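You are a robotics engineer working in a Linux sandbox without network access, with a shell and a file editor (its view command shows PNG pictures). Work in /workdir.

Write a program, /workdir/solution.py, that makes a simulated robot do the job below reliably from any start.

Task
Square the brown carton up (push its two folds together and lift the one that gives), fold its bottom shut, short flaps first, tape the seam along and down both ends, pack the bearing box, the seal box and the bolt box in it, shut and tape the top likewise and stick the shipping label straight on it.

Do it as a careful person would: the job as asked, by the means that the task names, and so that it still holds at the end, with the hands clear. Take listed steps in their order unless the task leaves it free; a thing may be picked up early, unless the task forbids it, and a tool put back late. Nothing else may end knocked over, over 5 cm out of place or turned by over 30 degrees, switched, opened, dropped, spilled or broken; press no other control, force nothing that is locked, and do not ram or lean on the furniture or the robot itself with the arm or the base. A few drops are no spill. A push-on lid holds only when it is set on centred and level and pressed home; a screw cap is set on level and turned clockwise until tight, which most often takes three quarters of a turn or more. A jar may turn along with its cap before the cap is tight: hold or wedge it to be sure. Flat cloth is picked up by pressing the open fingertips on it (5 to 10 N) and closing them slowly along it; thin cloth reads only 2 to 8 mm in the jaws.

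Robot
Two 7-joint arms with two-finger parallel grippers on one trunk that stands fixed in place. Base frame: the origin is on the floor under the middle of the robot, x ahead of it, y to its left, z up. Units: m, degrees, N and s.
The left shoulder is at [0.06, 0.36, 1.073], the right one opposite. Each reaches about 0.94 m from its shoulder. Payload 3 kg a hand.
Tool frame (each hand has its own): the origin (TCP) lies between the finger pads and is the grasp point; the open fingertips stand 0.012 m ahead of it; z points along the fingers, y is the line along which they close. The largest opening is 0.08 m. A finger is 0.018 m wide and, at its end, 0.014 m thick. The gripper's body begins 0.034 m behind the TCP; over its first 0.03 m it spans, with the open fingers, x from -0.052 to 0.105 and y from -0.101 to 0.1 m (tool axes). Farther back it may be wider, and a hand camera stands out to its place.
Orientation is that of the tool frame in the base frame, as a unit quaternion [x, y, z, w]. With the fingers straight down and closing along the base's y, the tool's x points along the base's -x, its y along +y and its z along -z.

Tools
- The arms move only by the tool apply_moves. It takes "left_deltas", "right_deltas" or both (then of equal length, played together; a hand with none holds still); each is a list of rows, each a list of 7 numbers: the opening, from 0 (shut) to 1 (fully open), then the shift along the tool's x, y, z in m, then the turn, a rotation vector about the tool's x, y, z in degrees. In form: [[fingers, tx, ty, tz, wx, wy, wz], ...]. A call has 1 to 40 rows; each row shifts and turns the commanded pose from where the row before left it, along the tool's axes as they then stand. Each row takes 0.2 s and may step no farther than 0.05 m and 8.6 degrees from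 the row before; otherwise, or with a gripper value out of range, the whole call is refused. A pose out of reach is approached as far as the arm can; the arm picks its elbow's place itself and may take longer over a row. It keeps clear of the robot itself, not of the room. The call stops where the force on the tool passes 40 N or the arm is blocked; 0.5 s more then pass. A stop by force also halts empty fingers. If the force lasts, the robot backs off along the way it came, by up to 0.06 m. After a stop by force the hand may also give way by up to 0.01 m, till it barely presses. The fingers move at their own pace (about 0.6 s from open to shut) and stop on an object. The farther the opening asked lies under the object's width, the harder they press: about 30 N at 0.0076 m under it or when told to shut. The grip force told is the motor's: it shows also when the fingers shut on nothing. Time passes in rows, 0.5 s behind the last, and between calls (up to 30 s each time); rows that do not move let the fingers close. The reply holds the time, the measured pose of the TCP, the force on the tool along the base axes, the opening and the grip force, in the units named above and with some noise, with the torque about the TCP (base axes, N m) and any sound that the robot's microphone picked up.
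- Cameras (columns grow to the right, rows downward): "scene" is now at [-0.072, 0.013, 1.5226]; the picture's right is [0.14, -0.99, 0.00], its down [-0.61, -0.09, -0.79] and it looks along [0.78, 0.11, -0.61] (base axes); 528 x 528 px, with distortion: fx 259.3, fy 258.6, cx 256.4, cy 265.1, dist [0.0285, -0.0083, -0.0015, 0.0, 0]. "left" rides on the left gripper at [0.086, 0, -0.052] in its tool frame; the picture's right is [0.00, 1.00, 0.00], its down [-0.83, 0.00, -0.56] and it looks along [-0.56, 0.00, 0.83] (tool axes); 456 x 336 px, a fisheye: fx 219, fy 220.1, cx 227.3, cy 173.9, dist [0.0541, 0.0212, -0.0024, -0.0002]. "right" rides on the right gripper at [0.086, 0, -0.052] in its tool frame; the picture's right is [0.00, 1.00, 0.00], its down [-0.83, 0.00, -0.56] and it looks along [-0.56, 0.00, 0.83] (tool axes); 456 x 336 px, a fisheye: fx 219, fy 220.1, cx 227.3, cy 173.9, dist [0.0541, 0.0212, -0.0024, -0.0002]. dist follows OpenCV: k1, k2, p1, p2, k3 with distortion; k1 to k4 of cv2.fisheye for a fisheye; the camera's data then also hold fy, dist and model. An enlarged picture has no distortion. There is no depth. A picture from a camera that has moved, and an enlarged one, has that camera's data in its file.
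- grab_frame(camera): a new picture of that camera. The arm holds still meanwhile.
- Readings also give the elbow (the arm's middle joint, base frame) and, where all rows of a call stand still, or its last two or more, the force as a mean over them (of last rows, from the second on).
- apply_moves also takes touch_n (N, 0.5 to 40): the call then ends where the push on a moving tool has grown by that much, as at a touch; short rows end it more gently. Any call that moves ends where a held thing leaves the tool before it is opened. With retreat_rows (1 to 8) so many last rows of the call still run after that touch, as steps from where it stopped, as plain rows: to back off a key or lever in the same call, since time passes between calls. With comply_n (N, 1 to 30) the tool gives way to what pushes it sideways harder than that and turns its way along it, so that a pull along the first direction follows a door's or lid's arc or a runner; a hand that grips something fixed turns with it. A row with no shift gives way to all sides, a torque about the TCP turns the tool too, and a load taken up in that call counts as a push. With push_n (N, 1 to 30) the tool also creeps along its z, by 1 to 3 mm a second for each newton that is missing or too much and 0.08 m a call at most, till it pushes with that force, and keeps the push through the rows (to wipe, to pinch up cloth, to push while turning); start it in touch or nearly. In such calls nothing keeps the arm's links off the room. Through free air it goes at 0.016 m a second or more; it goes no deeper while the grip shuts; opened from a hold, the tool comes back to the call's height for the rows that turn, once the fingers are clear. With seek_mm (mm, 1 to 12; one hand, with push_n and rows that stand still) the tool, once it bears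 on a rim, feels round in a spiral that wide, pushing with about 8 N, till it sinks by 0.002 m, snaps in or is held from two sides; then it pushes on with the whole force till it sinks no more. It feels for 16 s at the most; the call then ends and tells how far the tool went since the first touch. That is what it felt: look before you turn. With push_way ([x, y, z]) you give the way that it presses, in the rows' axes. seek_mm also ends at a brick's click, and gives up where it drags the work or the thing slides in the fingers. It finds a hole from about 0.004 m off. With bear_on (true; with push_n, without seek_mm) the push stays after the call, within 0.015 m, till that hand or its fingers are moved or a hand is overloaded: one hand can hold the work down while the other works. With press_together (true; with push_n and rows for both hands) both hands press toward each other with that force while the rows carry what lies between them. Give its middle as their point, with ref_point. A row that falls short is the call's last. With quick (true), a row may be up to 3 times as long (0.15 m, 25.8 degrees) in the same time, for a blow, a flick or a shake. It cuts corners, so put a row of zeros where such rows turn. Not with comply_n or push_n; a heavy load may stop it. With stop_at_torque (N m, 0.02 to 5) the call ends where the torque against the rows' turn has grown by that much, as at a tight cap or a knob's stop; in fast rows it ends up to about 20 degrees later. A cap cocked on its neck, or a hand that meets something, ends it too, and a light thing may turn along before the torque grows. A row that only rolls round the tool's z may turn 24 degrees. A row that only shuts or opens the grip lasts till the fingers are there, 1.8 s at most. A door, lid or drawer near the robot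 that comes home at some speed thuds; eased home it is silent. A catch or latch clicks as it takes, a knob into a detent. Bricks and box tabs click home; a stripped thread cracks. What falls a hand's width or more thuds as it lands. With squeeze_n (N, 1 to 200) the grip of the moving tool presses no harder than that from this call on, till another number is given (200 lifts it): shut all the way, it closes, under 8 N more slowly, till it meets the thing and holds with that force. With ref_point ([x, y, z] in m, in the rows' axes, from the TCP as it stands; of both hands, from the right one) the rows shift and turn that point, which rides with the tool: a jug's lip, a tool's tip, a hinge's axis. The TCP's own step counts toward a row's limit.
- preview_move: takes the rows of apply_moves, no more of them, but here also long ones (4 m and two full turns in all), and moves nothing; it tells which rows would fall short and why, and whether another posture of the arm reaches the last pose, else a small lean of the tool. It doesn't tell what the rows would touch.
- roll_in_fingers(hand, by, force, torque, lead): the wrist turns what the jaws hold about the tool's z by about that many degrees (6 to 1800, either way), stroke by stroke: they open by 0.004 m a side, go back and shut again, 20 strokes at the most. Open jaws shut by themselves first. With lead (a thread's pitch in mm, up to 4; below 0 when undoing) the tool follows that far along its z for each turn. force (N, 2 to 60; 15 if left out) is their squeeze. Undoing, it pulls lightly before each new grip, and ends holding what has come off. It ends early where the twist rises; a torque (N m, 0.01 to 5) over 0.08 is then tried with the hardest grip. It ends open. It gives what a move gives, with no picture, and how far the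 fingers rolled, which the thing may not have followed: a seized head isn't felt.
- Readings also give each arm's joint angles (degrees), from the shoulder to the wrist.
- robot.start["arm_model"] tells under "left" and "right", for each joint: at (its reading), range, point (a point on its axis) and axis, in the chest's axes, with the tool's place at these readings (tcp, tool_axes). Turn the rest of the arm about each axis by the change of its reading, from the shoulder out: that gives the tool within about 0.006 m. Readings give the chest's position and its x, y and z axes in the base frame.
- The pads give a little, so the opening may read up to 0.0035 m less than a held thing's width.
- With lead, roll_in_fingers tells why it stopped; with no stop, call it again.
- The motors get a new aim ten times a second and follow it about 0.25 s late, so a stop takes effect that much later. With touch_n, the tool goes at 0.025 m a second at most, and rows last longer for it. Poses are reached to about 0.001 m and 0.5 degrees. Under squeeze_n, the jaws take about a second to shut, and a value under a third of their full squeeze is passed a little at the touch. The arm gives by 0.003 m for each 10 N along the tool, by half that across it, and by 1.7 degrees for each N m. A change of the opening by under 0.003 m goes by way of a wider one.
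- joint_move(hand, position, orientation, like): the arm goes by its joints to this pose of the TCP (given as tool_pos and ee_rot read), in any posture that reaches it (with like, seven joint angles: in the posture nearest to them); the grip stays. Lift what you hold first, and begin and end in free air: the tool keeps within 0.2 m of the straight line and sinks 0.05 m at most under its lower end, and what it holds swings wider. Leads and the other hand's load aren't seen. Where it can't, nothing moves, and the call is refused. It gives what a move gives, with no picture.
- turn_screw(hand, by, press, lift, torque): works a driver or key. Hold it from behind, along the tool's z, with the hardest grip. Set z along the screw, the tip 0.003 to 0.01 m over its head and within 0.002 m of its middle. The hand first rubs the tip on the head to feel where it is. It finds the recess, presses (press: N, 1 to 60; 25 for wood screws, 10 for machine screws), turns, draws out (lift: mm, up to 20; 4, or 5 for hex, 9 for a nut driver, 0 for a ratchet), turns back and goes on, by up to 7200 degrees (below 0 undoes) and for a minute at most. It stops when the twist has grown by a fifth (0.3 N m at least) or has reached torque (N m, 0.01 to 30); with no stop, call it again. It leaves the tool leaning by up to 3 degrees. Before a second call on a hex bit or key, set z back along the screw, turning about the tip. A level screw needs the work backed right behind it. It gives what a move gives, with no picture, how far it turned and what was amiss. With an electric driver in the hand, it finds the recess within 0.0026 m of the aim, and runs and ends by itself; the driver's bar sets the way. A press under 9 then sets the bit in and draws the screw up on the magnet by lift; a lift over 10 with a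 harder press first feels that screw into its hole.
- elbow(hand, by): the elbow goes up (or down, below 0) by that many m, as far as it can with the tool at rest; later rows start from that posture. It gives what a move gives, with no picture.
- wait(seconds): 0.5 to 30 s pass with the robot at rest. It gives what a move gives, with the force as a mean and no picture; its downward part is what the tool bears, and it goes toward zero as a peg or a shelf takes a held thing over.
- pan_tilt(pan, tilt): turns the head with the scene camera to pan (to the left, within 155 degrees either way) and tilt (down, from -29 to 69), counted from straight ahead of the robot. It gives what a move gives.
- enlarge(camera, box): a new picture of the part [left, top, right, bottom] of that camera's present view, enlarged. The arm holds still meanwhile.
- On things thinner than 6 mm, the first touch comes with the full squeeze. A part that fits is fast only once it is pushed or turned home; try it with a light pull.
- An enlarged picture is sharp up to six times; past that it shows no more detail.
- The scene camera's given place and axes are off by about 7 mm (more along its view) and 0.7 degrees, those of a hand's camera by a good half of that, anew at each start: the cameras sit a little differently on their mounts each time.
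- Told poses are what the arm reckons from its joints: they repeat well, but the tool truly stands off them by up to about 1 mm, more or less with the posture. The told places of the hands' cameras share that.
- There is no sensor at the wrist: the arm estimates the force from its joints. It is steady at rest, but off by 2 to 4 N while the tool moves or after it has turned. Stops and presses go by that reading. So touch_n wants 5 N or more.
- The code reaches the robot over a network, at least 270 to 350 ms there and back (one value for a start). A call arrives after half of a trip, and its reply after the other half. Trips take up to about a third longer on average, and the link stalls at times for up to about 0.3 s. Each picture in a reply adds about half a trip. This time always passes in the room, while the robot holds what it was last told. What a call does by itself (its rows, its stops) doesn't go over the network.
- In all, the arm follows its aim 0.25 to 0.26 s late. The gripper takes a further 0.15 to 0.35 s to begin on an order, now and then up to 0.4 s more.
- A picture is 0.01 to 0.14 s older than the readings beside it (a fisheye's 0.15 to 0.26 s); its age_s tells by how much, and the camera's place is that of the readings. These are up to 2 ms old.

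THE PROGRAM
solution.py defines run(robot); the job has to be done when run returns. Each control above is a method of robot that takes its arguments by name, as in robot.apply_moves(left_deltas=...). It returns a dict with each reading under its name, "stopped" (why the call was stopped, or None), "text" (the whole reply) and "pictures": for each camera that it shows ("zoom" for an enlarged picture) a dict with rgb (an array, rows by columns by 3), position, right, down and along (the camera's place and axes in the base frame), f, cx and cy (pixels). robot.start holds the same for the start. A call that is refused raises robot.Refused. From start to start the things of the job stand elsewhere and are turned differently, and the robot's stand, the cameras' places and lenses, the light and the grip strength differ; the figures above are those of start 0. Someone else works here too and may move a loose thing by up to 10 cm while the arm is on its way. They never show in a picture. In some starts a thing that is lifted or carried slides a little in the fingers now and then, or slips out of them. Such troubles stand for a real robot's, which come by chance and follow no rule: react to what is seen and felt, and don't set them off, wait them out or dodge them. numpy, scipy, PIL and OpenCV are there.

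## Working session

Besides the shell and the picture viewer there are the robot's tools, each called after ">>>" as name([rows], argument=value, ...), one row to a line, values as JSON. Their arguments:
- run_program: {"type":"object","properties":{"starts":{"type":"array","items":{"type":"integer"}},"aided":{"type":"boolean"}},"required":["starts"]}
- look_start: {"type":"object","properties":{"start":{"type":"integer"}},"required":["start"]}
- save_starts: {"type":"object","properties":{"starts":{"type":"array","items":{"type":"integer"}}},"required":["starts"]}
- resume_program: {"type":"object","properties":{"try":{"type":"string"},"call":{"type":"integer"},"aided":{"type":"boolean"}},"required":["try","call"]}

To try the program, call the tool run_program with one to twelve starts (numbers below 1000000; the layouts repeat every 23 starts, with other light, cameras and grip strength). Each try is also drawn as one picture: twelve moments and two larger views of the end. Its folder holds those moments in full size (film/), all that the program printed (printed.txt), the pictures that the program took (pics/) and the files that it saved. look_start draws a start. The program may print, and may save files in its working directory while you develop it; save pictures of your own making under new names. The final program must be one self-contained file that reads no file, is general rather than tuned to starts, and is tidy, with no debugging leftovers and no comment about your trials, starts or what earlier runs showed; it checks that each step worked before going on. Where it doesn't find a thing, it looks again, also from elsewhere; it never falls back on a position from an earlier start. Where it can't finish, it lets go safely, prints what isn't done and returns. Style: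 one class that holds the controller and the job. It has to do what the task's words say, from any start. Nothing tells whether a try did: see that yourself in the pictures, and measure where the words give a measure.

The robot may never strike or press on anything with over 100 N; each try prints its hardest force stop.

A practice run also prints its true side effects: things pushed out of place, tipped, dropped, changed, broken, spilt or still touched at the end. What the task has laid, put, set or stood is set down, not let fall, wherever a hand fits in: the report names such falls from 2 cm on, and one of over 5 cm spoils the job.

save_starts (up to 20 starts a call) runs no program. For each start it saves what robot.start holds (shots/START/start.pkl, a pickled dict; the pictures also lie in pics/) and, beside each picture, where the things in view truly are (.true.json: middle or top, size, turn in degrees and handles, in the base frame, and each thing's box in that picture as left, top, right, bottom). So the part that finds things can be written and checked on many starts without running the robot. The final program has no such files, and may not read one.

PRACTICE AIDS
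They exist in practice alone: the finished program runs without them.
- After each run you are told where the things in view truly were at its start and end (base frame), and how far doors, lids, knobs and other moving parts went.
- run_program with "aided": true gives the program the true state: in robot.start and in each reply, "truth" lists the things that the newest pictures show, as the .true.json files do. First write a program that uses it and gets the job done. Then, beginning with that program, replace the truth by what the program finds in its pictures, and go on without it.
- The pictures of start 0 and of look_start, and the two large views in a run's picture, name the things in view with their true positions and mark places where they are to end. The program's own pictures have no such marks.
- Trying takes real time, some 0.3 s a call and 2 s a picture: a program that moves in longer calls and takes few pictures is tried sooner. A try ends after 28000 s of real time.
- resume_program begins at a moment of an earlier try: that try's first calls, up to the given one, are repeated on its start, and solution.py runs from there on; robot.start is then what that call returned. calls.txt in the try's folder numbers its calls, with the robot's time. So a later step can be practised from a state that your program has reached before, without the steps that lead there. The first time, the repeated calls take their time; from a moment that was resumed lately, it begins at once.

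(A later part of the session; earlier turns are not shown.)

```bash
cd /workdir; cat src/f_carton.py
```

```text
    # ------------------------------------------------------------------------ setting the carton up

    def carton_axes(self):
        """The middle of the carton's upper opening, and the directions across and along its seam."""
        return at_height(self.centre, self.rim), heading(self.bearing), heading(self.bearing + 90)

    def slide_flat_carton(self):
        """Slide the flat carton to the work spot under the fingertips, clear of the other things."""
        def pressing(centre, bearing, height):
            return [fingertips(at_height(centre + side * 0.085, height), leaning(side))
                    for side in (heading(bearing + 90), heading(bearing - 90))]

        for _ in range(4):
            self.find_flat_carton()
            centre, bearing = self.centre, self.bearing
            if np.linalg.norm(centre - WORK_SPOT) < 0.008 and abs(bearing) < 3:
                return
            self.begin("flat", *pressing(centre, bearing, 0))
            self.move_both(pressing(centre, bearing, TABLE + 0.025), jaws=0.6)
            self.move_both(pressing(centre, bearing, TABLE + 0.005), step=0.005)
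            self.move_both(*[pressing(centre + (WORK_SPOT - centre) * k, bearing * (1 - k), TABLE + 0.005)
                             for k in np.linspace(0, 1, 6)], step=0.008)
            self.move_both(pressing(WORK_SPOT, 0, TABLE + 0.02), step=0.01)
            self.centre, self.bearing = WORK_SPOT.copy(), 0.0
        raise RuntimeError("the flat carton does not slide to the work spot")

    def open_carton(self):
        """Push the two folds together, lift the one that gives, and bend the corners past square."""
        def pinch(angle, press=None):
            middle = self.centre - heading(self.bearing + 90) * np.interp(angle, [30, 120], [0, 0.026])
            return fold_pinch(middle, self.bearing, angle, press)

        self.begin("flat", *pinch(2, -0.008))
        self.move_both([shifted(pose, Z * 0.02) for pose in pinch(2, -0.008)], jaws=0.6)
        self.move_both(pinch(2, -0.008), pinch(2), step=0.004)
        self.move_both(*[pinch(angle) for angle in (*range(3, 12), *range(12, 133, 3))])
        self.call("wait", seconds=CREASE_TIME)
        self.move_both(*[pinch(angle) for angle in range(129, 86, -3)])
        side = heading(self.bearing + 90)
        self.move_both([shifted(pose, side * away + Z * 0.03) for pose, away in zip(pinch(87), (0.03, -0.03))],
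                       step=0.02)
        self.shear = 80.0

    def true_corners(self):
        """Draw the top of the lying carton sideways until its corners are right angles."""
        def on_top(shear, press):
            side = heading(self.bearing + 90)
            top = self.centre - side * (0.05 + WIDTH * cos(shear)) + Z * (TABLE + 2 * BOARD + WIDTH * sin(shear))
            return fingertips(top - Z * press, leaning(-side))

        for _ in range(4):
            self.find_lying_carton()
            if abs(self.shear - 90) < 3.5:
                return
            self.begin("flat", right=on_top(self.shear, 0))
            self.move(right=on_top(self.shear, -0.015), jaws=0.6)
            self.move(right=[on_top(shear, 0.004) for shear in np.linspace(self.shear, 90.5, 7)], step=0.005)
            self.move(right=on_top(90.5, -0.01), step=0.004)
            self.shear = 90.0
        raise RuntimeError("the carton's corners do not stay square")

    def tip(self, centre, across, half, pitches, clear, goal):
        """Clamp the carton between the hands, lift it to `clear`, tip it and set it down at `goal`."""
        start, end = pitches
        held = half - 0.005
        self.move_both(clamp(centre, across, held, start), step=0.008)
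        if (self.give("left") - self.give("right")) @ across < 0.004:
            raise RuntimeError("the carton is not between the hands")
        self.move_both(clamp(at_height(centre, clear), across, held, start),
                       *[clamp(at_height(centre + (goal - centre) * k, clear), unit(across + (Y - across) * k), held,
                               start + (end - start) * k) for k in np.linspace(0, 1, 14)],
                       clamp(goal + Z * 0.01, Y, held, end), step=0.02)
        self.move_both(clamp(goal, Y, held, end), step=0.004)
        self.move_both(clamp(goal, Y, half + 0.018, end), step=0.008)

    def stand_bottom_up(self):
        """Tip the lying carton onto its top flaps."""
        centre, across = at_height(self.centre, TABLE + BOARD + WIDTH / 2), heading(self.bearing + 90)
        half = LENGTH / 2 + BOARD
        self.begin("tip", *clamp(centre, across, half + 0.02, 35))
        self.move_both(clamp(centre, across, half + 0.02, 35), jaws=1.0)
        self.tip(centre, across, half, (35, -55), 0.90, at_height(WORK_SPOT, RIM_BOTTOM_UP - HEIGHT / 2))
        self.centre, self.bearing, self.folds = WORK_SPOT.copy(), 0.0, np.zeros(4)

    def turn_upright(self):
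        """Turn the carton over onto its taped bottom, by two quarter turns about its cross axis."""
        self.find_carton()
        half = WIDTH / 2 + BOARD
        centre = at_height(self.centre, RIM_BOTTOM_UP - HEIGHT / 2)
        spot, across = at_height(WORK_SPOT, centre[2]), heading(self.bearing)
        pitch = 12
        self.begin("turn", *clamp(centre, across, half + 0.03, pitch), height=0.1)
        self.move_both(clamp(centre, across, half + 0.02, pitch), jaws=0.8)
        self.move_both(*[clamp(centre + (spot - centre) * k + Z * min(0.008, 0.032 * k, 0.032 * (1 - k)),
                               heading(self.bearing + (90 - self.bearing) * k), half - 0.005, pitch)
                         for k in np.linspace(0, 1, 9)], clamp(spot, Y, half + 0.018, pitch), step=0.008)
        for clear, height in ((0.925, TABLE + BOARD + LENGTH / 2), (0.875, RIM_UPRIGHT - HEIGHT / 2 + 0.001)):
            self.move_both(*[clamp(spot, Y, half + 0.018, angle) for angle in np.linspace(pitch, -56, 12)])
            self.tip(spot, Y, half, (-56, 34), clear, at_height(spot, height))
            spot, pitch = at_height(spot, height), 34
        self.centre, self.bearing, self.rim, self.folds = WORK_SPOT.copy(), 90.0, RIM_UPRIGHT, np.zeros(4)

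    def turn_to(self, bearing, spot=WORK_SPOT):
        """Slide the standing carton round and onto a spot by one of its long flaps."""
        def holding(centre, angle, lift):
            edge, normal = flap_axes(-heading(angle), self.folds[0])
            hinge = centre - heading(angle) * WIDTH / 2 + Z * (self.rim + lift)
            return hinge + edge * (FLAP - 0.015) + normal * BOARD / 2, leaning(heading(angle - 90), 0, edge)

        for _ in range(4):
            self.find_carton()
            centre, start = self.centre, self.bearing
            if abs(start - bearing) < 5 and np.linalg.norm(centre - spot) < 0.012:
                return
            self.begin("slide", right=holding(centre, start, 0))
            grasp = holding(centre, start, 0)
            self.move(right=[shifted(grasp, -grasp[1][:, 2] * 0.05), grasp], step=0.025, jaws=0.6)
            self.grip("right", 0.0)
            self.move(right=[holding(centre + (spot - centre) * k, start + (bearing - start) * k, 0.001)
                             for k in np.linspace(0, 1, 16)], step=0.01)
            self.grip("right", 0.5)
            self.centre, self.bearing = spot.copy(), bearing
        raise RuntimeError("the carton does not slide round")

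    # ------------------------------------------------------------------------ flaps

    def fold_short_flaps(self):
        """Fold both short flaps in at once, so that the pushes cancel, and a little too far."""
        def pushing(fold, gap=0.0):
            radius = np.interp(fold, [60, 110], [0.05, 0.036])
            poses = []
            for side in (along, -along):
                up, outward = flap_axes(side, -40)
                poses.append(on_flap_face(top + side * LENGTH / 2 - Z * SHORT_FLAP_DROP, side, fold, radius,
                                          leaning(outward * sin(25) - across * cos(25), 0, up), gap))
            return poses

        self.turn_to(0.0)
        top, across, along = self.carton_axes()
        start = min(*self.folds[2:], 0)
        self.begin("short", *pushing(start, 0.025))
        self.move_both([shifted(pose, Z * 0.06 + side * 0.03) for pose, side in zip(pushing(start, 0.025), (along, -along))],
                       pushing(start, 0.025), jaws=0.0)
        self.move_both(*[pushing(fold) for fold in np.arange(120, start, -5)[::-1]])
        self.call("wait", seconds=CREASE_TIME)
        self.move_both(*[pushing(fold) for fold in range(110, 29, -10)], pushing(30, 0.02))
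        self.folds[2:] = 59

    def fold_long_flaps(self):
        """Fold the long flaps over the short ones, and end with the left hand holding both down.

        One hand always pins the carton, or the other would push it over the table.
        """
        def pushing(hand, fold, gap=0.0):
            side, offset = (across, 0.0) if hand == "left" else (-across, -0.045)
            hinge, lean = top + side * WIDTH / 2 + along * offset, np.interp(fold, [-25, 0, 20, 45], [47, 30, 30, 38])
            if fold < 48:
                return on_flap_edge(hinge, side, fold, lean, 0.003 - gap)
            radius = np.interp(fold, [48, 85], [0.066, 0.045])
            return on_flap_face(hinge, side, fold, radius, leaning(side, lean), gap)

        self.turn_to(TAPING_BEARING)
        top, across, along = self.carton_axes()
        near, far = self.folds[:2]
        hold = (top + across * 0.047 + Z * 0.011, leaning(across))
        self.begin("long", hold, pushing("right", near, 0.013))
        self.jaws.update(left=1.0, right=0.6)
        self.move(shifted(hold, Z * 0.05), pushing("right", near, 0.013))
        self.move(left=hold, step=0.01)
        folds = np.linspace(near, 92, 28)
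        self.move([shifted(hold, -Z * np.interp(fold, [0, 30], [0, 0.006])) for fold in folds],
                  [pushing("right", fold, np.interp(fold, [80, 92], [0, -0.005])) for fold in folds], step=0.005)
        self.move(left=[shifted(hold, Z * 0.1), pushing("left", far, 0.03), pushing("left", far, 0.011)])
        self.move(left=[pushing("left", fold) for fold in np.linspace(far, 92, 28)], step=0.005)
        self.move(left=[pushing("left", fold, 0.02) for fold in (80, 65, 50, 35)], step=0.02)
        both = self.holding_seam()
        self.move(left=[shifted(both, Z * 0.13 + across * 0.06 + along * 0.03), shifted(both, Z * 0.07 + across * 0.02)],
                  jaws=0.45)
        self.move(left=[shifted(both, Z * 0.03 + across * 0.005), both], step=0.006)
        self.move(right=shifted(self.aim["right"], Z * 0.06 - across * 0.05 - along * 0.02), step=0.02)
        self.folds = vec(90, 90, 90, 90)

    def holding_seam(self):
        """The left hand's pose with one finger on each long flap, where the tape comes last."""
        top, _, along = self.carton_axes()
        return fingertips(top + along * 0.08 + Z * (BOARD - 0.006), leaning(along, 20), HALF_FINGER)

    def spread_flaps(self):
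        """Bend the flaps outward, pair by pair, to make room for a hand."""
        def inside(fold, lift=0.0):
            return [fingertips(top + side * reach + flap_axes(side, fold)[0] * 0.055 + Z * lift,
                               leaning(side, 15), HALF_FINGER) for side in (outward, -outward)]

        for bearing, spot, reach, pair in ((0, WORK_SPOT, LENGTH / 2, [2, 3]), (90, PACKING_SPOT, WIDTH / 2, [0, 1])):
            self.turn_to(bearing, spot)
            top, outward = self.carton_axes()[0], heading(self.bearing + 90 - bearing)
            self.begin("spread", *inside(14))
            self.move_both(inside(14), jaws=0.8)
            self.move_both(*[inside(fold) for fold in np.linspace(14, -80, 16)], step=0.01)
            self.move_both(inside(-50), inside(-20, 0.02), step=0.015)
            self.folds[pair] = -40

    def raise_long_flaps(self):
        """Push both long flaps back from outside until they stand upright again."""
        def outside(reach):
            return [fingertips(top + side * reach + Z * 0.048, leaning(side, 15), -HALF_FINGER)
                    for side in (across, -across)]

        self.find_carton()
        top, across, _ = self.carton_axes()
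        self.begin("spread", *outside(0.145))
        self.move_both(outside(0.145), jaws=0.8)
        self.move_both(outside(0.075), outside(0.11), step=0.01)
        self.folds[:2] = 0
```

```bash
cd /workdir; cat src/g_tape.py src/h_pack.py src/i_label.py
```

```text
    # ------------------------------------------------------------------------ tape

    def gun_at(self, along, rise, lean):
        """The pose that has the gun's roller over the seam, `along` from its middle, `rise` over the rim."""
        top, across, seam = self.carton_axes()
        nose = rotation(across, lean) @ -Z
        gun_axes = np.column_stack([nose, np.cross(nose, across), -across])
        hold_point, hold_axes = self.gun_hold
        axes = gun_axes @ hold_axes.T
        return top + seam * along + Z * rise - gun_axes @ ROLLER - axes @ hold_point, axes

    def gun_way_up(self):
        """From just above the table to upright beside the carton, rolled first so that it cannot droop."""
        return [(WORK_SPOT + vec(x, y, z), self.gun_at(0, 0, lean)[1])
                for x, y, z, lean in ((0.04, -0.26, 1.03, -90), (0.06, -0.22, 1.08, -45), (0.08, -0.18, 1.08, 0))]

    def take_gun(self):
        point, bearing = self.find_gun()
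        grasp = (point, leaning(heading(bearing + 180), GUN_PITCH))
        self.gun_rest = self.gun_rest or (point, rotation(Z, bearing))
        self.gun_hold = (np.zeros(3), leaning(-X, GUN_PITCH).T)
        way = [shifted(grasp, Z * 0.22), grasp, shifted(grasp, Z * 0.1), *self.gun_way_up(),
               self.gun_at(-0.135, -0.045, FIRST_WALL_LEAN), self.gun_at(-0.098, 0.012, -10), self.gun_at(0, 0.012, 0),
               self.gun_at(0.1, 0.012, -30), self.gun_at(0.12, -0.005, LAST_WALL_LEAN),
               self.gun_at(0.115, -0.045, LAST_WALL_LEAN)]
        self.swing_to("right", way[0], self.plan("right", way)[0])
        self.move(right=shifted(grasp, Z * 0.06), jaws=0.8)
        self.move(right=grasp, step=0.015)
        if not 0.018 < self.grip("right", 0.0) < 0.028:
            raise RuntimeError("the tape gun's handle is not in the hand")
        self.move(right=[shifted(grasp, Z * lift) for lift in (0.005, 0.02, 0.1)], step=0.01)
        self.move(right=self.gun_way_up(), step=0.02, turn=6)
        self.find_gun_in_hand()

    def put_gun_back(self):
        hold_point, hold_axes = self.gun_hold
        axes = self.gun_rest[1] @ hold_axes.T
        rest = (self.gun_rest[0] - axes @ hold_point, axes)
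        self.move(right=[*self.gun_way_up()[1::-1], shifted(rest, Z * 0.1), shifted(rest, Z * 0.02)], step=0.02, turn=6)
        self.move(right=shifted(rest, Z * 0.002), step=0.005)
        self.grip("right", 0.7)
        self.move(right=shifted(rest, Z * 0.2))
        self.gun_hold = None

    def roll_tape(self, *stations):
        """Lead the gun slowly through stations (along, rise, lean) and count the rips of the tape it pays out."""
        self.heard.clear()
        self.move(right=[self.gun_at(*station) for station in stations], step=0.002, turn=2)
        return self.heard.count("rip")

    def press_tape_on(self, station, inward):
        """Press the roller on bit by bit until the tape takes; gives the shift that keeps it pressed."""
        for depth in np.arange(-0.005, 0.0125, 0.0015):
            if self.roll_tape(vec(*station) + vec(*inward, 0) * depth):
                return vec(*inward, 0) * (depth + 0.002)
        raise RuntimeError("the tape does not take")

    def tape_seam(self):
        """Hold the long flaps shut and lay one strip up one end, along the seam and down the other.

        The roller is eased off at both corners, where it would catch on the flaps' edges.
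        """
        both = self.aim["left"]
        self.find_carton("right")
        self.take_gun()
        top, across, along = self.carton_axes()
        wall, lid = LENGTH / 2 + BOARD + ROLLER_RADIUS, BOARD + ROLLER_RADIUS
        lean = FIRST_WALL_LEAN
        self.move(right=[self.gun_at(-wall - 0.025, 0.03, 25), self.gun_at(-wall - 0.015, -0.038, lean)])
        shift = self.press_tape_on((-wall, -0.038, lean), (1, 0))
        rips = self.roll_tape(shift + (-wall, -0.038, lean), shift + (-wall, -0.004, lean))
        self.move(right=[self.gun_at(*shift + (-wall - 0.009, -0.002, lean)), self.gun_at(-wall - 0.003, lid, 20),
                         self.gun_at(-0.108, lid + 0.007, 0), self.gun_at(-0.098, lid + 0.007, -10)], step=0.005, turn=4)
        shift = self.press_tape_on((-0.098, lid, -10), (0, -1))
        rips += self.roll_tape(shift + (-0.098, lid, -10), shift + (-0.05, lid, -10), shift + (0, lid, 0))
        far = fingertips(top + across * 0.062 + Z * (BOARD - 0.009), leaning(across, 35), HALF_FINGER)
        self.move(left=[shifted(both, Z * 0.025 + along * 0.02), shifted(both, Z * 0.05 + along * 0.03 + across * 0.12),
                        shifted(far, across * 0.13 + Z * 0.1), shifted(far, across * 0.02 + Z * 0.03)])
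        self.move(left=far, step=0.008, jaws=1.0)
        rips += self.roll_tape(shift + (0.02, lid, -15), shift + (0.098, lid, -30))
        lean = LAST_WALL_LEAN
        self.move(right=[self.gun_at(*shift + (0.104, lid + 0.009, -35)), self.gun_at(wall + 0.006, lid, -55),
                         self.gun_at(wall + 0.008, -0.003, lean)], step=0.005, turn=4)
        shift = self.press_tape_on((wall, -0.003, lean), (-1, 0))
        rips += self.roll_tape(shift + (wall, -0.003, lean), shift + (wall, -0.04, lean))
        for lean in range(-52, -29, 3):
            self.roll_tape(shift + (wall, -0.04, lean))
            if "snap" in self.heard:
                break
        self.move(right=[self.gun_at(wall + 0.04, -0.04, -40), self.gun_at(wall + 0.05, 0.03, -40),
                         self.gun_at(0.08, 0.1, -40)], step=0.02)
        self.move(left=shifted(far, across * 0.04 + Z * 0.06))
        self.put_gun_back()
        self.folds = vec(90, 90, 90, 90)
        print("rips", rips)

    # ------------------------------------------------------------------------ packing

    def carton_solids(self):
        """The four walls of the open carton and the flaps on them."""
        top, across, along = self.carton_axes()
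        solids = []
        for side, fold, reach, half in zip((-across, across, -along, along), self.folds,
                                           (WIDTH / 2, WIDTH / 2, LENGTH / 2, LENGTH / 2),
                                           (LENGTH / 2, LENGTH / 2, WIDTH / 2, WIDTH / 2)):
            for angle, start, length in ((0, -HEIGHT, HEIGHT), (fold, 0, FLAP)):
                edge, normal = flap_axes(side, angle)
                solids.append((top + side * reach + edge * (start + length / 2) + normal * BOARD / 2,
                               np.column_stack([edge, normal, np.cross(edge, normal)]),
                               vec(length / 2, BOARD / 2, half)))
        return solids

    def obstacles(self, but=None):
        """The feeder with its label, the loose boxes and the carton, as solids."""
        centre, bearing = self.label
        return [block(centre + heading(bearing) * FEEDER_OFFSET, bearing, FEEDER_SIZE),
                (centre, rotation(Z, bearing), vec(LABEL_LENGTH / 2, LABEL_WIDTH / 2, 0.001)), *self.carton_solids(),
                *[block(*place, BOXES[name]) for name, place in self.boxes.items() if name != but]]

    def packing_options(self, name):
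        """Pairs of a grasp and a placing pose, tilted so that the hand fits between the spread flaps."""
        centre, bearing = self.boxes[name]
        length, width, height = BOXES[name]
        top, across, _ = self.carton_axes()
        grip_height = min(height + 0.001, 0.028)
        pile = at_height(top + across * PILE_OFFSET, TABLE + BOARD + sum(BOXES[other][2] for other in self.packed))
        flaps = self.carton_solids()[:4]
        obstacles, options = self.obstacles(but=name), []
        for tilt, offset in itertools.product((26, 16, 8), (0.12, 0, -0.12, -0.24)):
            place = (pile + across * offset * length + Z * grip_height, leaning(across, -tilt))
            inside = min(clearance(hand_blocks(shifted(place, Z * lift), width), flaps) for lift in (0, 0.02, 0.05))
            for turn in range(0, 360, 90 if length == width else 180) if inside > -0.003 else ():
                azimuth = (bearing + turn + 60) % 360 - 60
                grasp = (at_height(centre + heading(azimuth) * offset * length, TABLE + grip_height),
                         leaning(heading(azimuth), -tilt))
                room = min(clearance(hand_blocks(shifted(grasp, Z * lift), width + 0.02), obstacles)
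                           for lift in (0, 0.04, 0.08))
                if room > 0.004 and self.stretch("left", grasp) < FULL_STRETCH:
                    merit = min(room, inside, 0.012) - abs(offset) * 0.02 - abs(azimuth - 90) * 2e-5
                    options.append((merit, self.carrying_way(grasp, place, azimuth, tilt)))
        return [way for _, way in sorted(options, key=lambda option: -option[0])]

    def carrying_way(self, grasp, place, azimuth, tilt):
        """From a grasp over the flaps to the placing pose, turning the way that the wrist can."""
        start, goal = (at_height(pose[0], self.rim + 0.135) for pose in (grasp, place))
        over = [(start + (goal - start) * k, leaning(heading(azimuth + (self.bearing - azimuth) * k), -tilt))
                for k in np.linspace(0, 1, 5)]
        return [grasp, *over, place]

    def drag_options(self, name):
        """Straight drags of a box under the fingertips, those that end nearest the picking spot first."""
        def pressing(point):
            away = unit(at_height(point - self.models["left"]["point"][0], 0))
            for lean in range(0, 42, 2):
                pose = fingertips(at_height(point, TABLE + BOXES[name][2]), leaning(away, -lean), -HALF_FINGER)
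                if self.stretch("left", shifted(pose, -Z * 0.003)) < FULL_STRETCH:
                    return pose
            return None

        centre, bearing = self.boxes[name]
        obstacles = self.obstacles(but=name)
        goals = [centre + heading(angle) * distance
                 for angle in range(0, 360, 12) for distance in (0.03, 0.055, 0.08, 0.11)]
        for goal in sorted(goals, key=lambda goal: np.linalg.norm(at_height(goal, 0) - PICKING_SPOT)):
            points = np.linspace(centre, goal, 6)
            if clearance([block(point, bearing, BOXES[name]) for point in points[1:]], obstacles) < 0.008:
                continue
            for offset in (0, 0.18, -0.18):
                way = [pressing(point + heading(bearing) * BOXES[name][0] * offset) for point in points]
                if all(way) and all(clearance(hand_blocks(pose, 0.02), obstacles) > 0.002 for pose in way):
                    yield way
                    break

    def drag_box(self, name):
        """Draw a box that cannot be gripped where it stands toward the picking spot."""
        for way in itertools.islice(self.drag_options(name), 6):
            hover = shifted(way[0], Z * 0.16)
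            posture, margin = self.plan("left", [hover, *way, shifted(way[-1], Z * 0.16)], self.obstacles())
            if margin > 0:
                self.swing_to("left", hover, posture)
                self.move(left=shifted(way[0], Z * 0.012), jaws=0.25)
                self.move(left=[shifted(pose, -Z * 0.002) for pose in way], step=0.005)
                self.move(left=shifted(way[-1], Z * 0.01), step=0.004)
                self.move(left=shifted(way[-1], Z * 0.16))
                self.boxes[name] = (way[-1][0], self.boxes[name][1])
                return
        raise RuntimeError(f"there is no way to reach the {name}")

    def pack_box(self, name):
        """Put a box on the pile in the middle of the carton."""
        width = BOXES[name][1]
        self.find_carton()
        self.stand_aside("right")
        for _ in range(6):
            self.find_box(name)
            for grasp, *carry, place in self.packing_options(name)[:8]:
                posture, margin = self.plan("left", [carry[0], grasp, *carry, place], self.obstacles())
                if margin > 5:
                    break
            else:
                self.drag_box(name)
                continue
            self.swing_to("left", carry[0], posture)
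            self.move(left=shifted(grasp, Z * 0.04), jaws=min(1.0, (width + 0.02) / SPAN))
            self.move(left=grasp, step=0.01)
            if abs(self.grip("left", 0.0) - width) > 0.005:
                raise RuntimeError(f"the {name} is not in the hand")
            self.move(left=shifted(grasp, Z * 0.02), step=0.01)
            self.move(left=carry)
            self.move(left=shifted(place, Z * 0.012), step=0.015)
            self.move(left=place, step=0.003)
            self.grip("left", (width + 0.012) / SPAN)
            self.move(left=carry[-1], step=0.02)
            self.packed.append(name)
            del self.boxes[name]
            return
        raise RuntimeError(f"the {name} cannot be gripped")

    # ------------------------------------------------------------------------ label

    def label_at(self, far_end, bearing, slope, bend=45):
        """The pose that holds the label by its first strip, bent up by `bend`, the others rising at `slope`."""
        ahead = heading(bearing)
        fold = far_end + (Z * sin(slope) - ahead * cos(slope)) * 2 * STRIP
        pinch = fold + (Z * sin(bend) - ahead * cos(bend)) * (STRIP - PINCH_DEPTH)
        label_axes = rotation(Z, bearing) @ rotation(Y, 45)
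        hold_point, hold_axes = self.label_hold
        axes = label_axes @ hold_axes.T
        return pinch - axes @ hold_point, axes

    def label_spot(self):
        """Where the label's far end belongs on the carton, and the label's bearing there."""
        top, across, along = self.carton_axes()
        return top + across * LABEL_OFFSET - along * LABEL_LENGTH / 2 + Z * BOARD, self.bearing - 90

    def take_label(self):
        """Lift the label's overhanging end on one finger, pinch it and peel the label off its feeder."""
        self.find_label()
        centre, bearing = self.label
        end, (goal, goal_bearing) = centre + heading(bearing) * LABEL_LENGTH / 2, self.label_spot()
        options = []
        for side in (Y, -Y):
            self.label_hold = (Z * TIP, leaning(side, 0, -X).T)
            before = shifted(self.label_at(end, bearing, 0, 0), -heading(bearing) * 0.04)
            way = [shifted(before, Z * 0.15), before, self.label_at(end, bearing, 0, 0),
                   self.label_at(end, bearing, 45), self.label_at(at_height(end, self.rim + 0.06), bearing, 45),
                   self.label_at(goal + Z * 0.05, goal_bearing, 50), self.label_at(goal, goal_bearing, 0)]
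            options.append((*self.plan("left", way, self.obstacles()), self.label_hold, way))
        posture, _, self.label_hold, way = max(options, key=lambda option: option[1])
        self.swing_to("left", way[0], posture)
        self.move(left=way[1], jaws=0.3, step=0.025)
        self.move(left=way[2], step=0.01)
        self.move(left=[self.label_at(end, bearing, 0, bend) for bend in (15, 30, 45)], step=0.003)
        self.grip("left", 0.0)
        self.move(left=[self.label_at(end, bearing, slope) for slope in range(5, 46, 5)], step=0.004)
        self.move(left=way[4:6], step=0.015, turn=4)

    def stick_label(self):
        """Lay the label down from its far end, let go of it while the other hand holds it, and press it on."""
        def pressing(distance, height):
            return fingertips(goal - heading(bearing) * distance + Z * height, leaning(heading(bearing - 10), 27),
                              HALF_FINGER)

        self.find_carton()
        self.stand_aside("right")
        self.take_label()
        self.find_label_in_hand()
        goal, bearing = self.label_spot()
        self.move(left=self.label_at(goal + Z * 0.008, bearing, 52), step=0.01)
        self.move(left=[self.label_at(goal, bearing, slope) for slope in np.linspace(52, 0, 14)], step=0.003)
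        self.peek("laid")
        self.move(right=[shifted(pressing(-0.02, 0.12), -Y * 0.05), pressing(0.0, 0.04)], jaws=0.3)
        self.move(right=[pressing(0.025, 0.008), pressing(0.025, -0.004)], step=0.004)
        held = self.aim["left"]
        self.grip("left", 0.08)
        self.peek("opened")
        self.move(left=shifted(held, -held[1][:, 2] * 0.025), step=0.003)
        self.peek("off")
        self.move(left=shifted(held, Z * 0.15 - heading(bearing) * 0.1))
        self.park("left")
        for strips in (1.5, 2.3, 2.8):
            self.move(right=[shifted(self.aim["right"], Z * 0.012), pressing(strips * STRIP, 0.008),
                             pressing(strips * STRIP, -0.004)], step=0.003)
        self.move(right=shifted(self.aim["right"], Z * 0.02), step=0.005)
        self.find_carton()
        self.peek("end")
```

```bash
cd /workdir; cat src/z_dev.py; cat dev/vis.py; cat /tmp/v7.py; cat build.py
```

```text
# ============================================================================ development only
import pickle, base64, time, os
np.set_printoptions(precision=4, suppress=True, linewidth=170)
_LOG = []
def log(*a):
    _LOG.append(' '.join(str(x) for x in a))
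    with open('log.txt', 'a') as f: f.write(_LOG[-1] + '\n')
SKIP = ('robot', 'state', 'models', 'dry', 'before', 'truth', 'fresh')
class Dev(CartonJob):
    def __init__(s, robot):
        super().__init__(robot); s.dry = hasattr(type(robot), 'report'); s.truth = {}; s.fresh = {}; s.npic = 0; s.take(robot.start)
    def take(s, r):
        tr = r.get('truth')
        if tr:
            for t in (tr['things'] if isinstance(tr, dict) else tr): s.truth[t['name']] = t; s.fresh[t['name']] = t
    def call(s, control, **kw):
        r = super().call(control, **kw); s.take(r)
        extra = [l for l in r['text'].split('\n') if l and not l.startswith(('t:', 'left_', 'right_', 'chest', 'head ', 'stops so far', 'left joints', 'right joints'))]
        if control in ('apply_moves', 'joint_move', 'elbow') and extra: log('      TEXT', extra)
        return r
    def where(s):
        import sys
        f = sys._getframe(2)
        while f.f_code.co_name in ('move', 'where2', 'move_both', 'begin', 'swing_to', 'grip', 'roll_tape'): f = f.f_back
        return f'{f.f_code.co_name[:14]}:{f.f_lineno}'
    def where2(s): return s.where()
    def line(s, hands):
        tag = s.where()
        if s.dry:
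            t = s.robot.st; hh = clearance(*[hand_blocks(s.aim[h], s.jaws[h] * SPAN) for h in HANDS]); bad = min(t['lm'], t['rm']) < 20 or t['gap'] < .015 or min(t['lq4'], t['rq4']) < 48 or t['err'] > .001 or t['ely'] > .45
            o = s.robot.report(f'{tag:20s}'); return log(o, f'hh {hh*1000:.0f}') if bad or os.environ.get("ALL") else None
        L = s.state
        log(f'  {tag:20s} t{L["t"]:.0f}', *[f"| {h[0]} {np.round(np.array(L[h+'_tool_pos'])*1000).astype(int)} e{np.round(s.give(h)*1000,1)} F{np.round(L[h+'_force']).astype(int)} o{L[h+'_opening']*1000:.0f}" for h in hands], s.flaps() if VERBOSE else '')
    def flaps(s):
        g = lambda n: s.truth.get('brown carton ' + n, {}).get('now')
        k = 'bottom' if s.rim > 0.9 else 'top'
        return f"w{g('left wall')} {[g(f'{w} {k} flap') for w in ('front', 'back', 'left', 'right')]}".replace(' ', '')
    def move(s, left=None, right=None, **kw):
        s.before = dict(s.aim)
        if left and right or (left or right) and not s.parked:
            ways = {h: [s.aim[h]] + (w if isinstance(w, list) else [w]) if w else None for h, w in zip(HANDS, (left, right))}
            n = max(len(w) for w in ways.values() if w); ways = {h: w or [s.aim[h]] * n for h, w in ways.items()}
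            hh = min(clearance(hand_blocks(a, s.jaws['left'] * SPAN), hand_blocks(b, s.jaws['right'] * SPAN)) for i in range(n - 1) for a, b in zip(*[interpolate(ways[h][i], ways[h][i + 1], 4) for h in HANDS])) if s.dry else 1
            if hh < 0.025: log(f'      HANDS {s.where2()} {hh*1000:.0f}')
        try: super().move(left, right, **kw)
        finally: s.line([h for h, w in zip(HANDS, (left, right)) if w])
    def grip(s, hand, jaws, **kw):
        o = super().grip(hand, jaws, **kw); s.line([hand]); return o
    def swing_to(s, hand, pose, posture):
        if posture is None: posture = s.state[hand + '_joint angles']
        super().swing_to(hand, pose, posture)
        if s.dry: s.robot.reset()
        elif s.where()[:4] != 'park': log(f'  {s.where():20s} jm {hand}', np.round(s.state[hand + '_joint angles']).astype(int))
    def plan(s, hand, way, *a):
        t = time.time(); q, m = super().plan(hand, way, *a); len(way) > 1 and log('    plan', hand, None if q is None else np.round(q).astype(int), f'margin {m:.0f} cpu {time.time()-t:.1f}'); return q, m
    def shoot(s, tag, *cams):
        if s.dry: return
        s.fresh = {}; pics = {}
        for c in cams: pics[c] = s.call('grab_frame', camera=c)['pictures'][c]
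        if SAVE:
            pickle.dump(dict(pics=pics, truth=dict(s.fresh), state={k: v for k, v in s.state.items() if k not in ('pictures', 'truth')}, job={k: getattr(s, k) for k in ('centre', 'bearing', 'rim', 'shear', 'folds', 'jaws')}), open(f'see_{s.npic:03d}_{tag}.pkl', 'wb')); s.npic += 1
    def hinges(s, *walls):
        return [(w, e, vec(*t['pivot']), vec(*t['axis'])) for w in walls for e in ('top', 'bottom') for t in [s.fresh.get(f'brown carton {w} {e} flap')] if t]
    def true_lying(s, shear):
        H = s.hinges('front', 'back'); out = []
        s.bearing = float(np.mean([wrap(math.degrees(math.atan2(a[1], a[0])) - 90, 180) for _, _, _, a in H]))
        for w, e, p, a in H: out.append(p + heading(s.bearing) * (0.051 if e == 'bottom' else -0.051) + (heading(s.bearing + 90) * WIDTH * cos(shear) if w == 'back' else 0))
        return at_height(np.mean(out, axis=0), 0)
    def find_flat_carton(s):
        s.park(); s.shoot('flat', *HANDS)
        if s.dry: return
        s.centre = s.true_lying(0) - heading(s.bearing + 90) * 0.075; log('    flat', s.centre, s.bearing)
    def find_lying_carton(s):
        s.park(); s.shoot('lying', *HANDS)
        if s.dry: return
        s.shear = s.fresh['brown carton left wall']['now'] if 'brown carton left wall' in s.fresh else 180 - s.fresh['brown carton back wall']['now']
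        s.centre = s.true_lying(s.shear); log('    lying', s.centre, s.bearing, s.shear, [(w, e, p) for w, e, p, a in s.hinges('front', 'back')])
    def find_carton(s, *hands):
        s.park(*hands); s.shoot('stand', *(hands or HANDS))
        if s.dry: return
        H = s.hinges('front', 'back') or s.hinges('left', 'right')
        s.bearing = float(np.mean([wrap(math.degrees(math.atan2(a[1], a[0])) - (90 if w in ('front', 'back') else 0) - 45, 180) + 45 for w, _, _, a in H]))
        out = []; flip = False
        for w, e, p, a in H:
            d = heading(s.bearing) * WIDTH / 2 if w in ('front', 'back') else heading(s.bearing + 90) * LENGTH / 2
            g = np.sign(d @ (s.centre - p)); out.append(p + d * g)
            if w in ('front', 'back'): flip = (g > 0) != (w == 'front')
        s.centre = at_height(np.mean(out, axis=0), 0)
        k = 'bottom' if s.rim > 0.9 else 'top'; f = [s.truth.get(f'brown carton {w} {k} flap', {}).get('now', 0) for w in ('front', 'back', 'left', 'right')]
        if flip: f[:2] = f[1], f[0]
        s.folds = vec(*f); log('    stand', s.centre, s.bearing, 'z', vec(*[p[2] for _, _, p, _ in H]), 'shear', s.truth['brown carton left wall']['now'], 'folds', s.folds)
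    def look_at(s, hand, point, side, tag, height=0.3):
        pose = (at_height(point + side * 0.02, TABLE + height), leaning(side, -12))
        q, m = s.plan(hand, [pose]); s.swing_to(hand, pose, q); s.shoot(tag, hand)
    def find_gun(s):
        s.look_at('right', vec(0.72, -0.36, 0), -X, 'gun')
        if s.dry: return vec(0.724, -0.379, 0.769), 10
        g = s.truth['blue tape gun']; log('    gun', g['handles'], g['yaw'], g['tilt']); return vec(*g['handles'][0]) + heading(g['yaw']) * 0.06, g['yaw']
    def find_gun_in_hand(s):
        s.shoot('held', 'right')
        if not s.dry:
            g = s.truth['blue tape gun']; p, R = s.measured('right'); log('    gun in hand: handle', R.T @ (g['handles'][0] - p), 'centre', R.T @ (g['centre'] - p))
    def find_box(s, name):
        s.look_at('left', vec(0.72, 0.27, 0), -X, 'boxes', 0.33)
        if s.dry:
            s.label = (vec(.815, .335, .815), 0)
            for n, p in zip(BOXES, ((.65, .34), (.66, .24), (.91, .175))):
                if n not in s.packed: s.boxes.setdefault(n, (vec(*p, 0), 87))
            return
        T = s.truth; s.label = (vec(*T['shipping label']['centre']), T['shipping label']['yaw'] + 90)
        s.boxes = {n: (at_height(T[n]['centre'], 0), T[n]['yaw']) for n in BOXES if n not in s.packed}
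        log('    boxes', {n[:4]: (T[n]['centre'], T[n]['yaw'], T[n]['tilt']) for n in BOXES}, 'feeder', T['label feeder']['centre'])
    def find_label(s):
        s.find_box(None)
    def find_label_in_hand(s):
        s.shoot('label', 'right'); s.peek('hang')
    def peek(s, tag):
        if s.dry: return
        from_ = s.call('grab_frame', camera='scene')['pictures']['scene']; d = s.carton_axes()[0] + Z * 0.03 - from_['position']
        u, v = from_['cx'] + from_['f'] * (d @ from_['right']) / (d @ from_['along']), from_['cy'] + from_['f'] * (d @ from_['down']) / (d @ from_['along'])
        z = s.call('enlarge', camera='scene', box=[int(u - 50), int(v - 50), int(u + 50), int(v + 50)])['pictures']['zoom']
        cv2.imwrite(f'peek_{s.state["t"]:06.1f}_{tag}.png', z['rgb'][..., ::-1]); L = s.truth['shipping label']; log('    PEEK', tag, L['centre'], L['yaw'], L['tilt'], L['foot_top_z'], 'spot', s.label_spot())
def run(robot):
    job = Dev(robot)
    if STATE: job.__dict__.update({k: v for k, v in pickle.loads(base64.b64decode(STATE)).items() if k not in SKIP})
    for i, (name, step) in enumerate(job.steps()):
        if i < FIRST or i > LAST: continue
        log(f'== {i} {name} t={job.state["t"]}')
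        pickle.dump({k: v for k, v in job.__dict__.items() if k not in SKIP}, open(f'state_{i}_{job.state["t"]}.pkl', 'wb'))
        try: (EXPERIMENT.get(i) or (lambda j: step()))(job)
        except RuntimeError as e: log('FAILED', e, {h: np.round(job.state[h + '_joint angles']).astype(int) for h in HANDS}); job.shoot('fail', 'scene', *HANDS); return
    log(f'== {i + 1 if LAST >= i else LAST + 1} end t={job.state["t"]}')
    pickle.dump({k: v for k, v in job.__dict__.items() if k not in SKIP}, open(f'state_{min(i, LAST) + 1}_{job.state["t"]}.pkl', 'wb'))
EXPERIMENT = {}
"""vision test bench on saved see_*.pkl"""
import glob,pickle,time,sys
exec(''.join(open(f).read() for f in sorted(glob.glob('/workdir/src/[a-c]_*.py'))))
np.set_printoptions(precision=4,suppress=True,linewidth=170)
def load(d,tag=''): return [dict(pickle.load(open(f,'rb')),file=f.split('/')[-1][4:-4]) for f in sorted(glob.glob(f'/workdir/runs/{d}/see_*{tag}*.pkl'))]
def pose(D,h): return np.array(D['state'][h+'_tool_pos']),Rotation.from_quat(D['state'][h+'_ee_rot']).as_matrix()
def draw(view,solids,colour=None,k=2,reach=3,spacing=0.008):
    im=cv2.resize(np.clip(view['rgb']*1.3,0,255).astype(np.uint8),None,fx=k,fy=k,interpolation=cv2.INTER_CUBIC)
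    ch,px,n,sz=outline(view,solids,edge_marks(solids,spacing))
    off,ok=find_edges(view,colour,px,n,reach) if colour and len(px) else (np.zeros(len(px)),np.ones(len(px),bool))
    for p,q,o,g in zip(px,n,off,ok):
        a=((p+.5)*k-.5); cv2.circle(im,tuple((a*16).astype(int)),16,(0,255,0) if g and abs(o)<1.5 else (255,255,0) if g else (255,0,0),-1,cv2.LINE_AA,4)
    return im
def show(ims,cols,f='/tmp/m.png'):
    ims=ims+[ims[0]*0]*(-len(ims)%cols); cv2.imwrite(f,np.vstack([np.hstack(ims[i:i+cols]) for i in range(0,len(ims),cols)])[...,::-1])
def mkview(D,h,grey=None,mount=np.zeros(6)):
    P=D['pics'][h]; v=dict(position=P['position'],axes=np.column_stack([P['right'],P['down'],P['along']]),focal=vec(P['f'],P['fy']),centre=vec(P['cx'],P['cy']),dist=P['dist'],rgb=P['rgb'].astype(np.float32))
    v=remounted(v,mount); rows,cols=np.indices(P['rgb'].shape[:2]); a,d=cols-P['cx'],rows-P['cy']
    v['field']=((np.hypot(a,d)<245)&(d<142-.0008*a*a)).astype(np.float32); v['above hand']=v['field']*(d<48)
    v['screens']=[(m,a,hf+0.003) for k in HANDS for m,a,hf in hand_blocks(pose(D,k),D['state'][k+'_opening'])[(5 if k==h else 0):]]
    return v if grey is None else dict(v,**colour_layers(v,grey))
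def true_lying(T):
    H=[(w,e,vec(*t['pivot']),vec(*t['axis'])) for w in('front','back') for e in('top','bottom') for t in [T.get(f'brown carton {w} {e} flap')] if t]
    sh=T['brown carton left wall']['now'] if 'brown carton left wall' in T else 180-T.get('brown carton back wall',{'now':178})['now']
    b=float(np.mean([wrap(math.degrees(math.atan2(a[1],a[0]))-90,180) for *_,a in H]))
    c=np.mean([p+heading(b)*(.0505 if e=='bottom' else -.0505)+heading(b+90)*WIDTH*cos(sh)*(.5 if w=='back' else -.5) for w,e,p,a in H],0); return vec(c[0],c[1],b,sh)
def true_stand(D):
    T=D['truth']; G=lambda ws:[(w,vec(*t['pivot']),vec(*t['axis'])) for w in ws for e in('top','bottom') for t in [T.get(f'brown carton {w} {e} flap')] if t]
    H=G(('front','back'))
    if not H: return None
    b=float(np.mean([wrap(math.degrees(math.atan2(a[1],a[0]))-135,180)+45 for *_,a in H])); d=heading(b)*(WIDTH+BOARD)/2; out=[]
    for w,p,a in H: g=np.sign(d@(D['job']['centre']-p)); out.append(p+d*g); flip=(g>0)!=(w=='front')
    c=np.mean(out,0); k='bottom' if D['job']['rim']>.9 else 'top'; f=[T.get(f'brown carton {w} {k} flap',{}).get('now',np.nan) for w in('front','back','left','right')]
    if flip: f[:2]=f[1],f[0]
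    return vec(c[0],c[1],b,90,*f)
def rem(v,m): return remounted(v,m[:6])
RUNS={0:['058_start0'],1:['058_start1'],2:['058_start2'],3:['058_start3'],9:['056_start9','057_start9']}

_C={}
def cal(st):
    if st not in _C:
        M=pickle.load(open('/tmp/mounts.pkl','rb')); F=load(f'060_start{st}')[0]; _C[st]={h:(bench_grey(mkview(F,h)),M[st,6][i]) for i,h in enumerate(HANDS)}
    return _C[st]
def views(st,D): return [mkview(D,h,*cal(st)[h]) for h in D['pics'] if h!='scene']
exec(open('/workdir/dev/vis.py').read())
import re
k3=vec(1e3,1e3,1); ims=[]
for st,ds in RUNS.items():
    R=[D for d in ds for D in load(d)]; E={}
    for D in R:
        tag=D['file'][4:]; T=D['truth']; t=time.time()
        if tag in('flat','lying'):
            p,a=make_out_lying(views(st,D),D['job']['shear'] if tag=='lying' else 2); E.setdefault(tag,[]).append([*((p-true_lying(T))*(1e3,1e3,1,1)),a,time.time()-t])
        if tag=='boxes':
            V=views(st,D); p,a=make_out_thing(V,'label',label_shape,[LABEL_HEIGHT],range(-75,76,5),(0,.6)); L=T['shipping label']
            E.setdefault('label',[]).append([*((p-(*L['centre'][:2],L['yaw']+90))*k3),a,time.time()-t]); V[0]['screens']+=feeder_shape(*p); S=label_shape(*p)
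            for n,sz in BOXES.items():
                if n in T and T[n]['centre'][1]>0.05:
                    t=time.time(); shape=lambda x,y,b:[block(vec(x,y,0),b,sz)]; per=90 if sz[0]==sz[1] else 180
                    p,a=make_out_thing(V,n,shape,[TABLE+sz[2]/2,TABLE+sz[2]],range(0,per,6),(0,.6)); e=(p-(*T[n]['centre'][:2],T[n]['yaw']))*k3; e[2]=wrap(e[2],per)
                    E.setdefault(n[:4],[]).append([*e,a,time.time()-t])
            if len(E['label'])==1 and st!=0: ims.append((np.dstack([V[0][n] for n in list(BOXES)[::-1]])*255).astype(np.uint8))
    for d in ds:
        L=re.findall(r'gun \[\[(.*?)\]\] (\S+) ',open(f'/workdir/runs/{d}/log.txt').read())
        for D,l in list(zip(load(d,'gun'),L))[:1]:
            yaw=float(l[1]); o=vec(*eval(l[0]))+heading(yaw)*.06; t=time.time()
            p,a=make_out_thing(views(st,D),'tape gun',lambda x,y,b:gun_shape(vec(x,y,HANDLE_HEIGHT),rotation(Z,b)),[HANDLE_HEIGHT+.018],range(-180,180,5),(-.6,0)); E.setdefault('gun',[]).append([*((p-(*o[:2],yaw))*k3),a,time.time()-t])
    for k,e in E.items(): e=np.array(e); print(st,k,len(e),'mean',e.mean(0)[:-2].round(1),'max',np.abs(e).max(0)[:-2].round(1),'agree %.2f'%e[:,-2].min(),'t %.1f'%e[:,-1].max())
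show(ims,2)
#!/usr/bin/env python3
"""build.py [--from TRY STEP] [--to STEP] [--exp file] [--dev file] [--final] [--nosave] [--quiet]: puts src/ together as solution.py"""
import sys, glob, base64, re, py_compile
a=sys.argv[1:]; opt=lambda k,n=1:a[a.index(k)+1:a.index(k)+1+n] if k in a else None
src=''.join(open(f).read() for f in sorted(glob.glob('/workdir/src/[a-j]_*.py')))
if '--final' in a: src+=open('/workdir/src/k_run.py').read()
else:
    state,first='',0
    if opt('--from',2):
        t,first=opt('--from',2); d=glob.glob(f'/workdir/runs/{t}*' if '_' in t else f'/workdir/runs/{int(t):03d}_*')[0]; f=glob.glob(f'{d}/state_{first}_*.pkl')[0]
        state=base64.b64encode(open(f,'rb').read()).decode(); tt=float(f.split('_')[-1][:-4])
        calls=[l.split() for l in open(d+'/calls.txt') if re.match(r'\s*\d+ ',l)]
        n=min(calls,key=lambda c:abs(float(c[1])-tt)); print('resume',d.split('/')[-1],'call',n)
    if opt('--first'): first=opt('--first')[0]
    src+=open('/workdir/src/'+(opt('--dev') or ['z_dev.py'])[0]).read()
    src+=f"STATE={state!r}\nFIRST,LAST={first},{(opt('--to') or [99])[0]}\nSAVE={'--nosave' not in a}\nVERBOSE={'--quiet' not in a}\n"
    if opt('--exp'): src+=open(opt('--exp')[0]).read()
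open('/workdir/solution.py','w').write(src); py_compile.compile('/workdir/solution.py',doraise=True)
```

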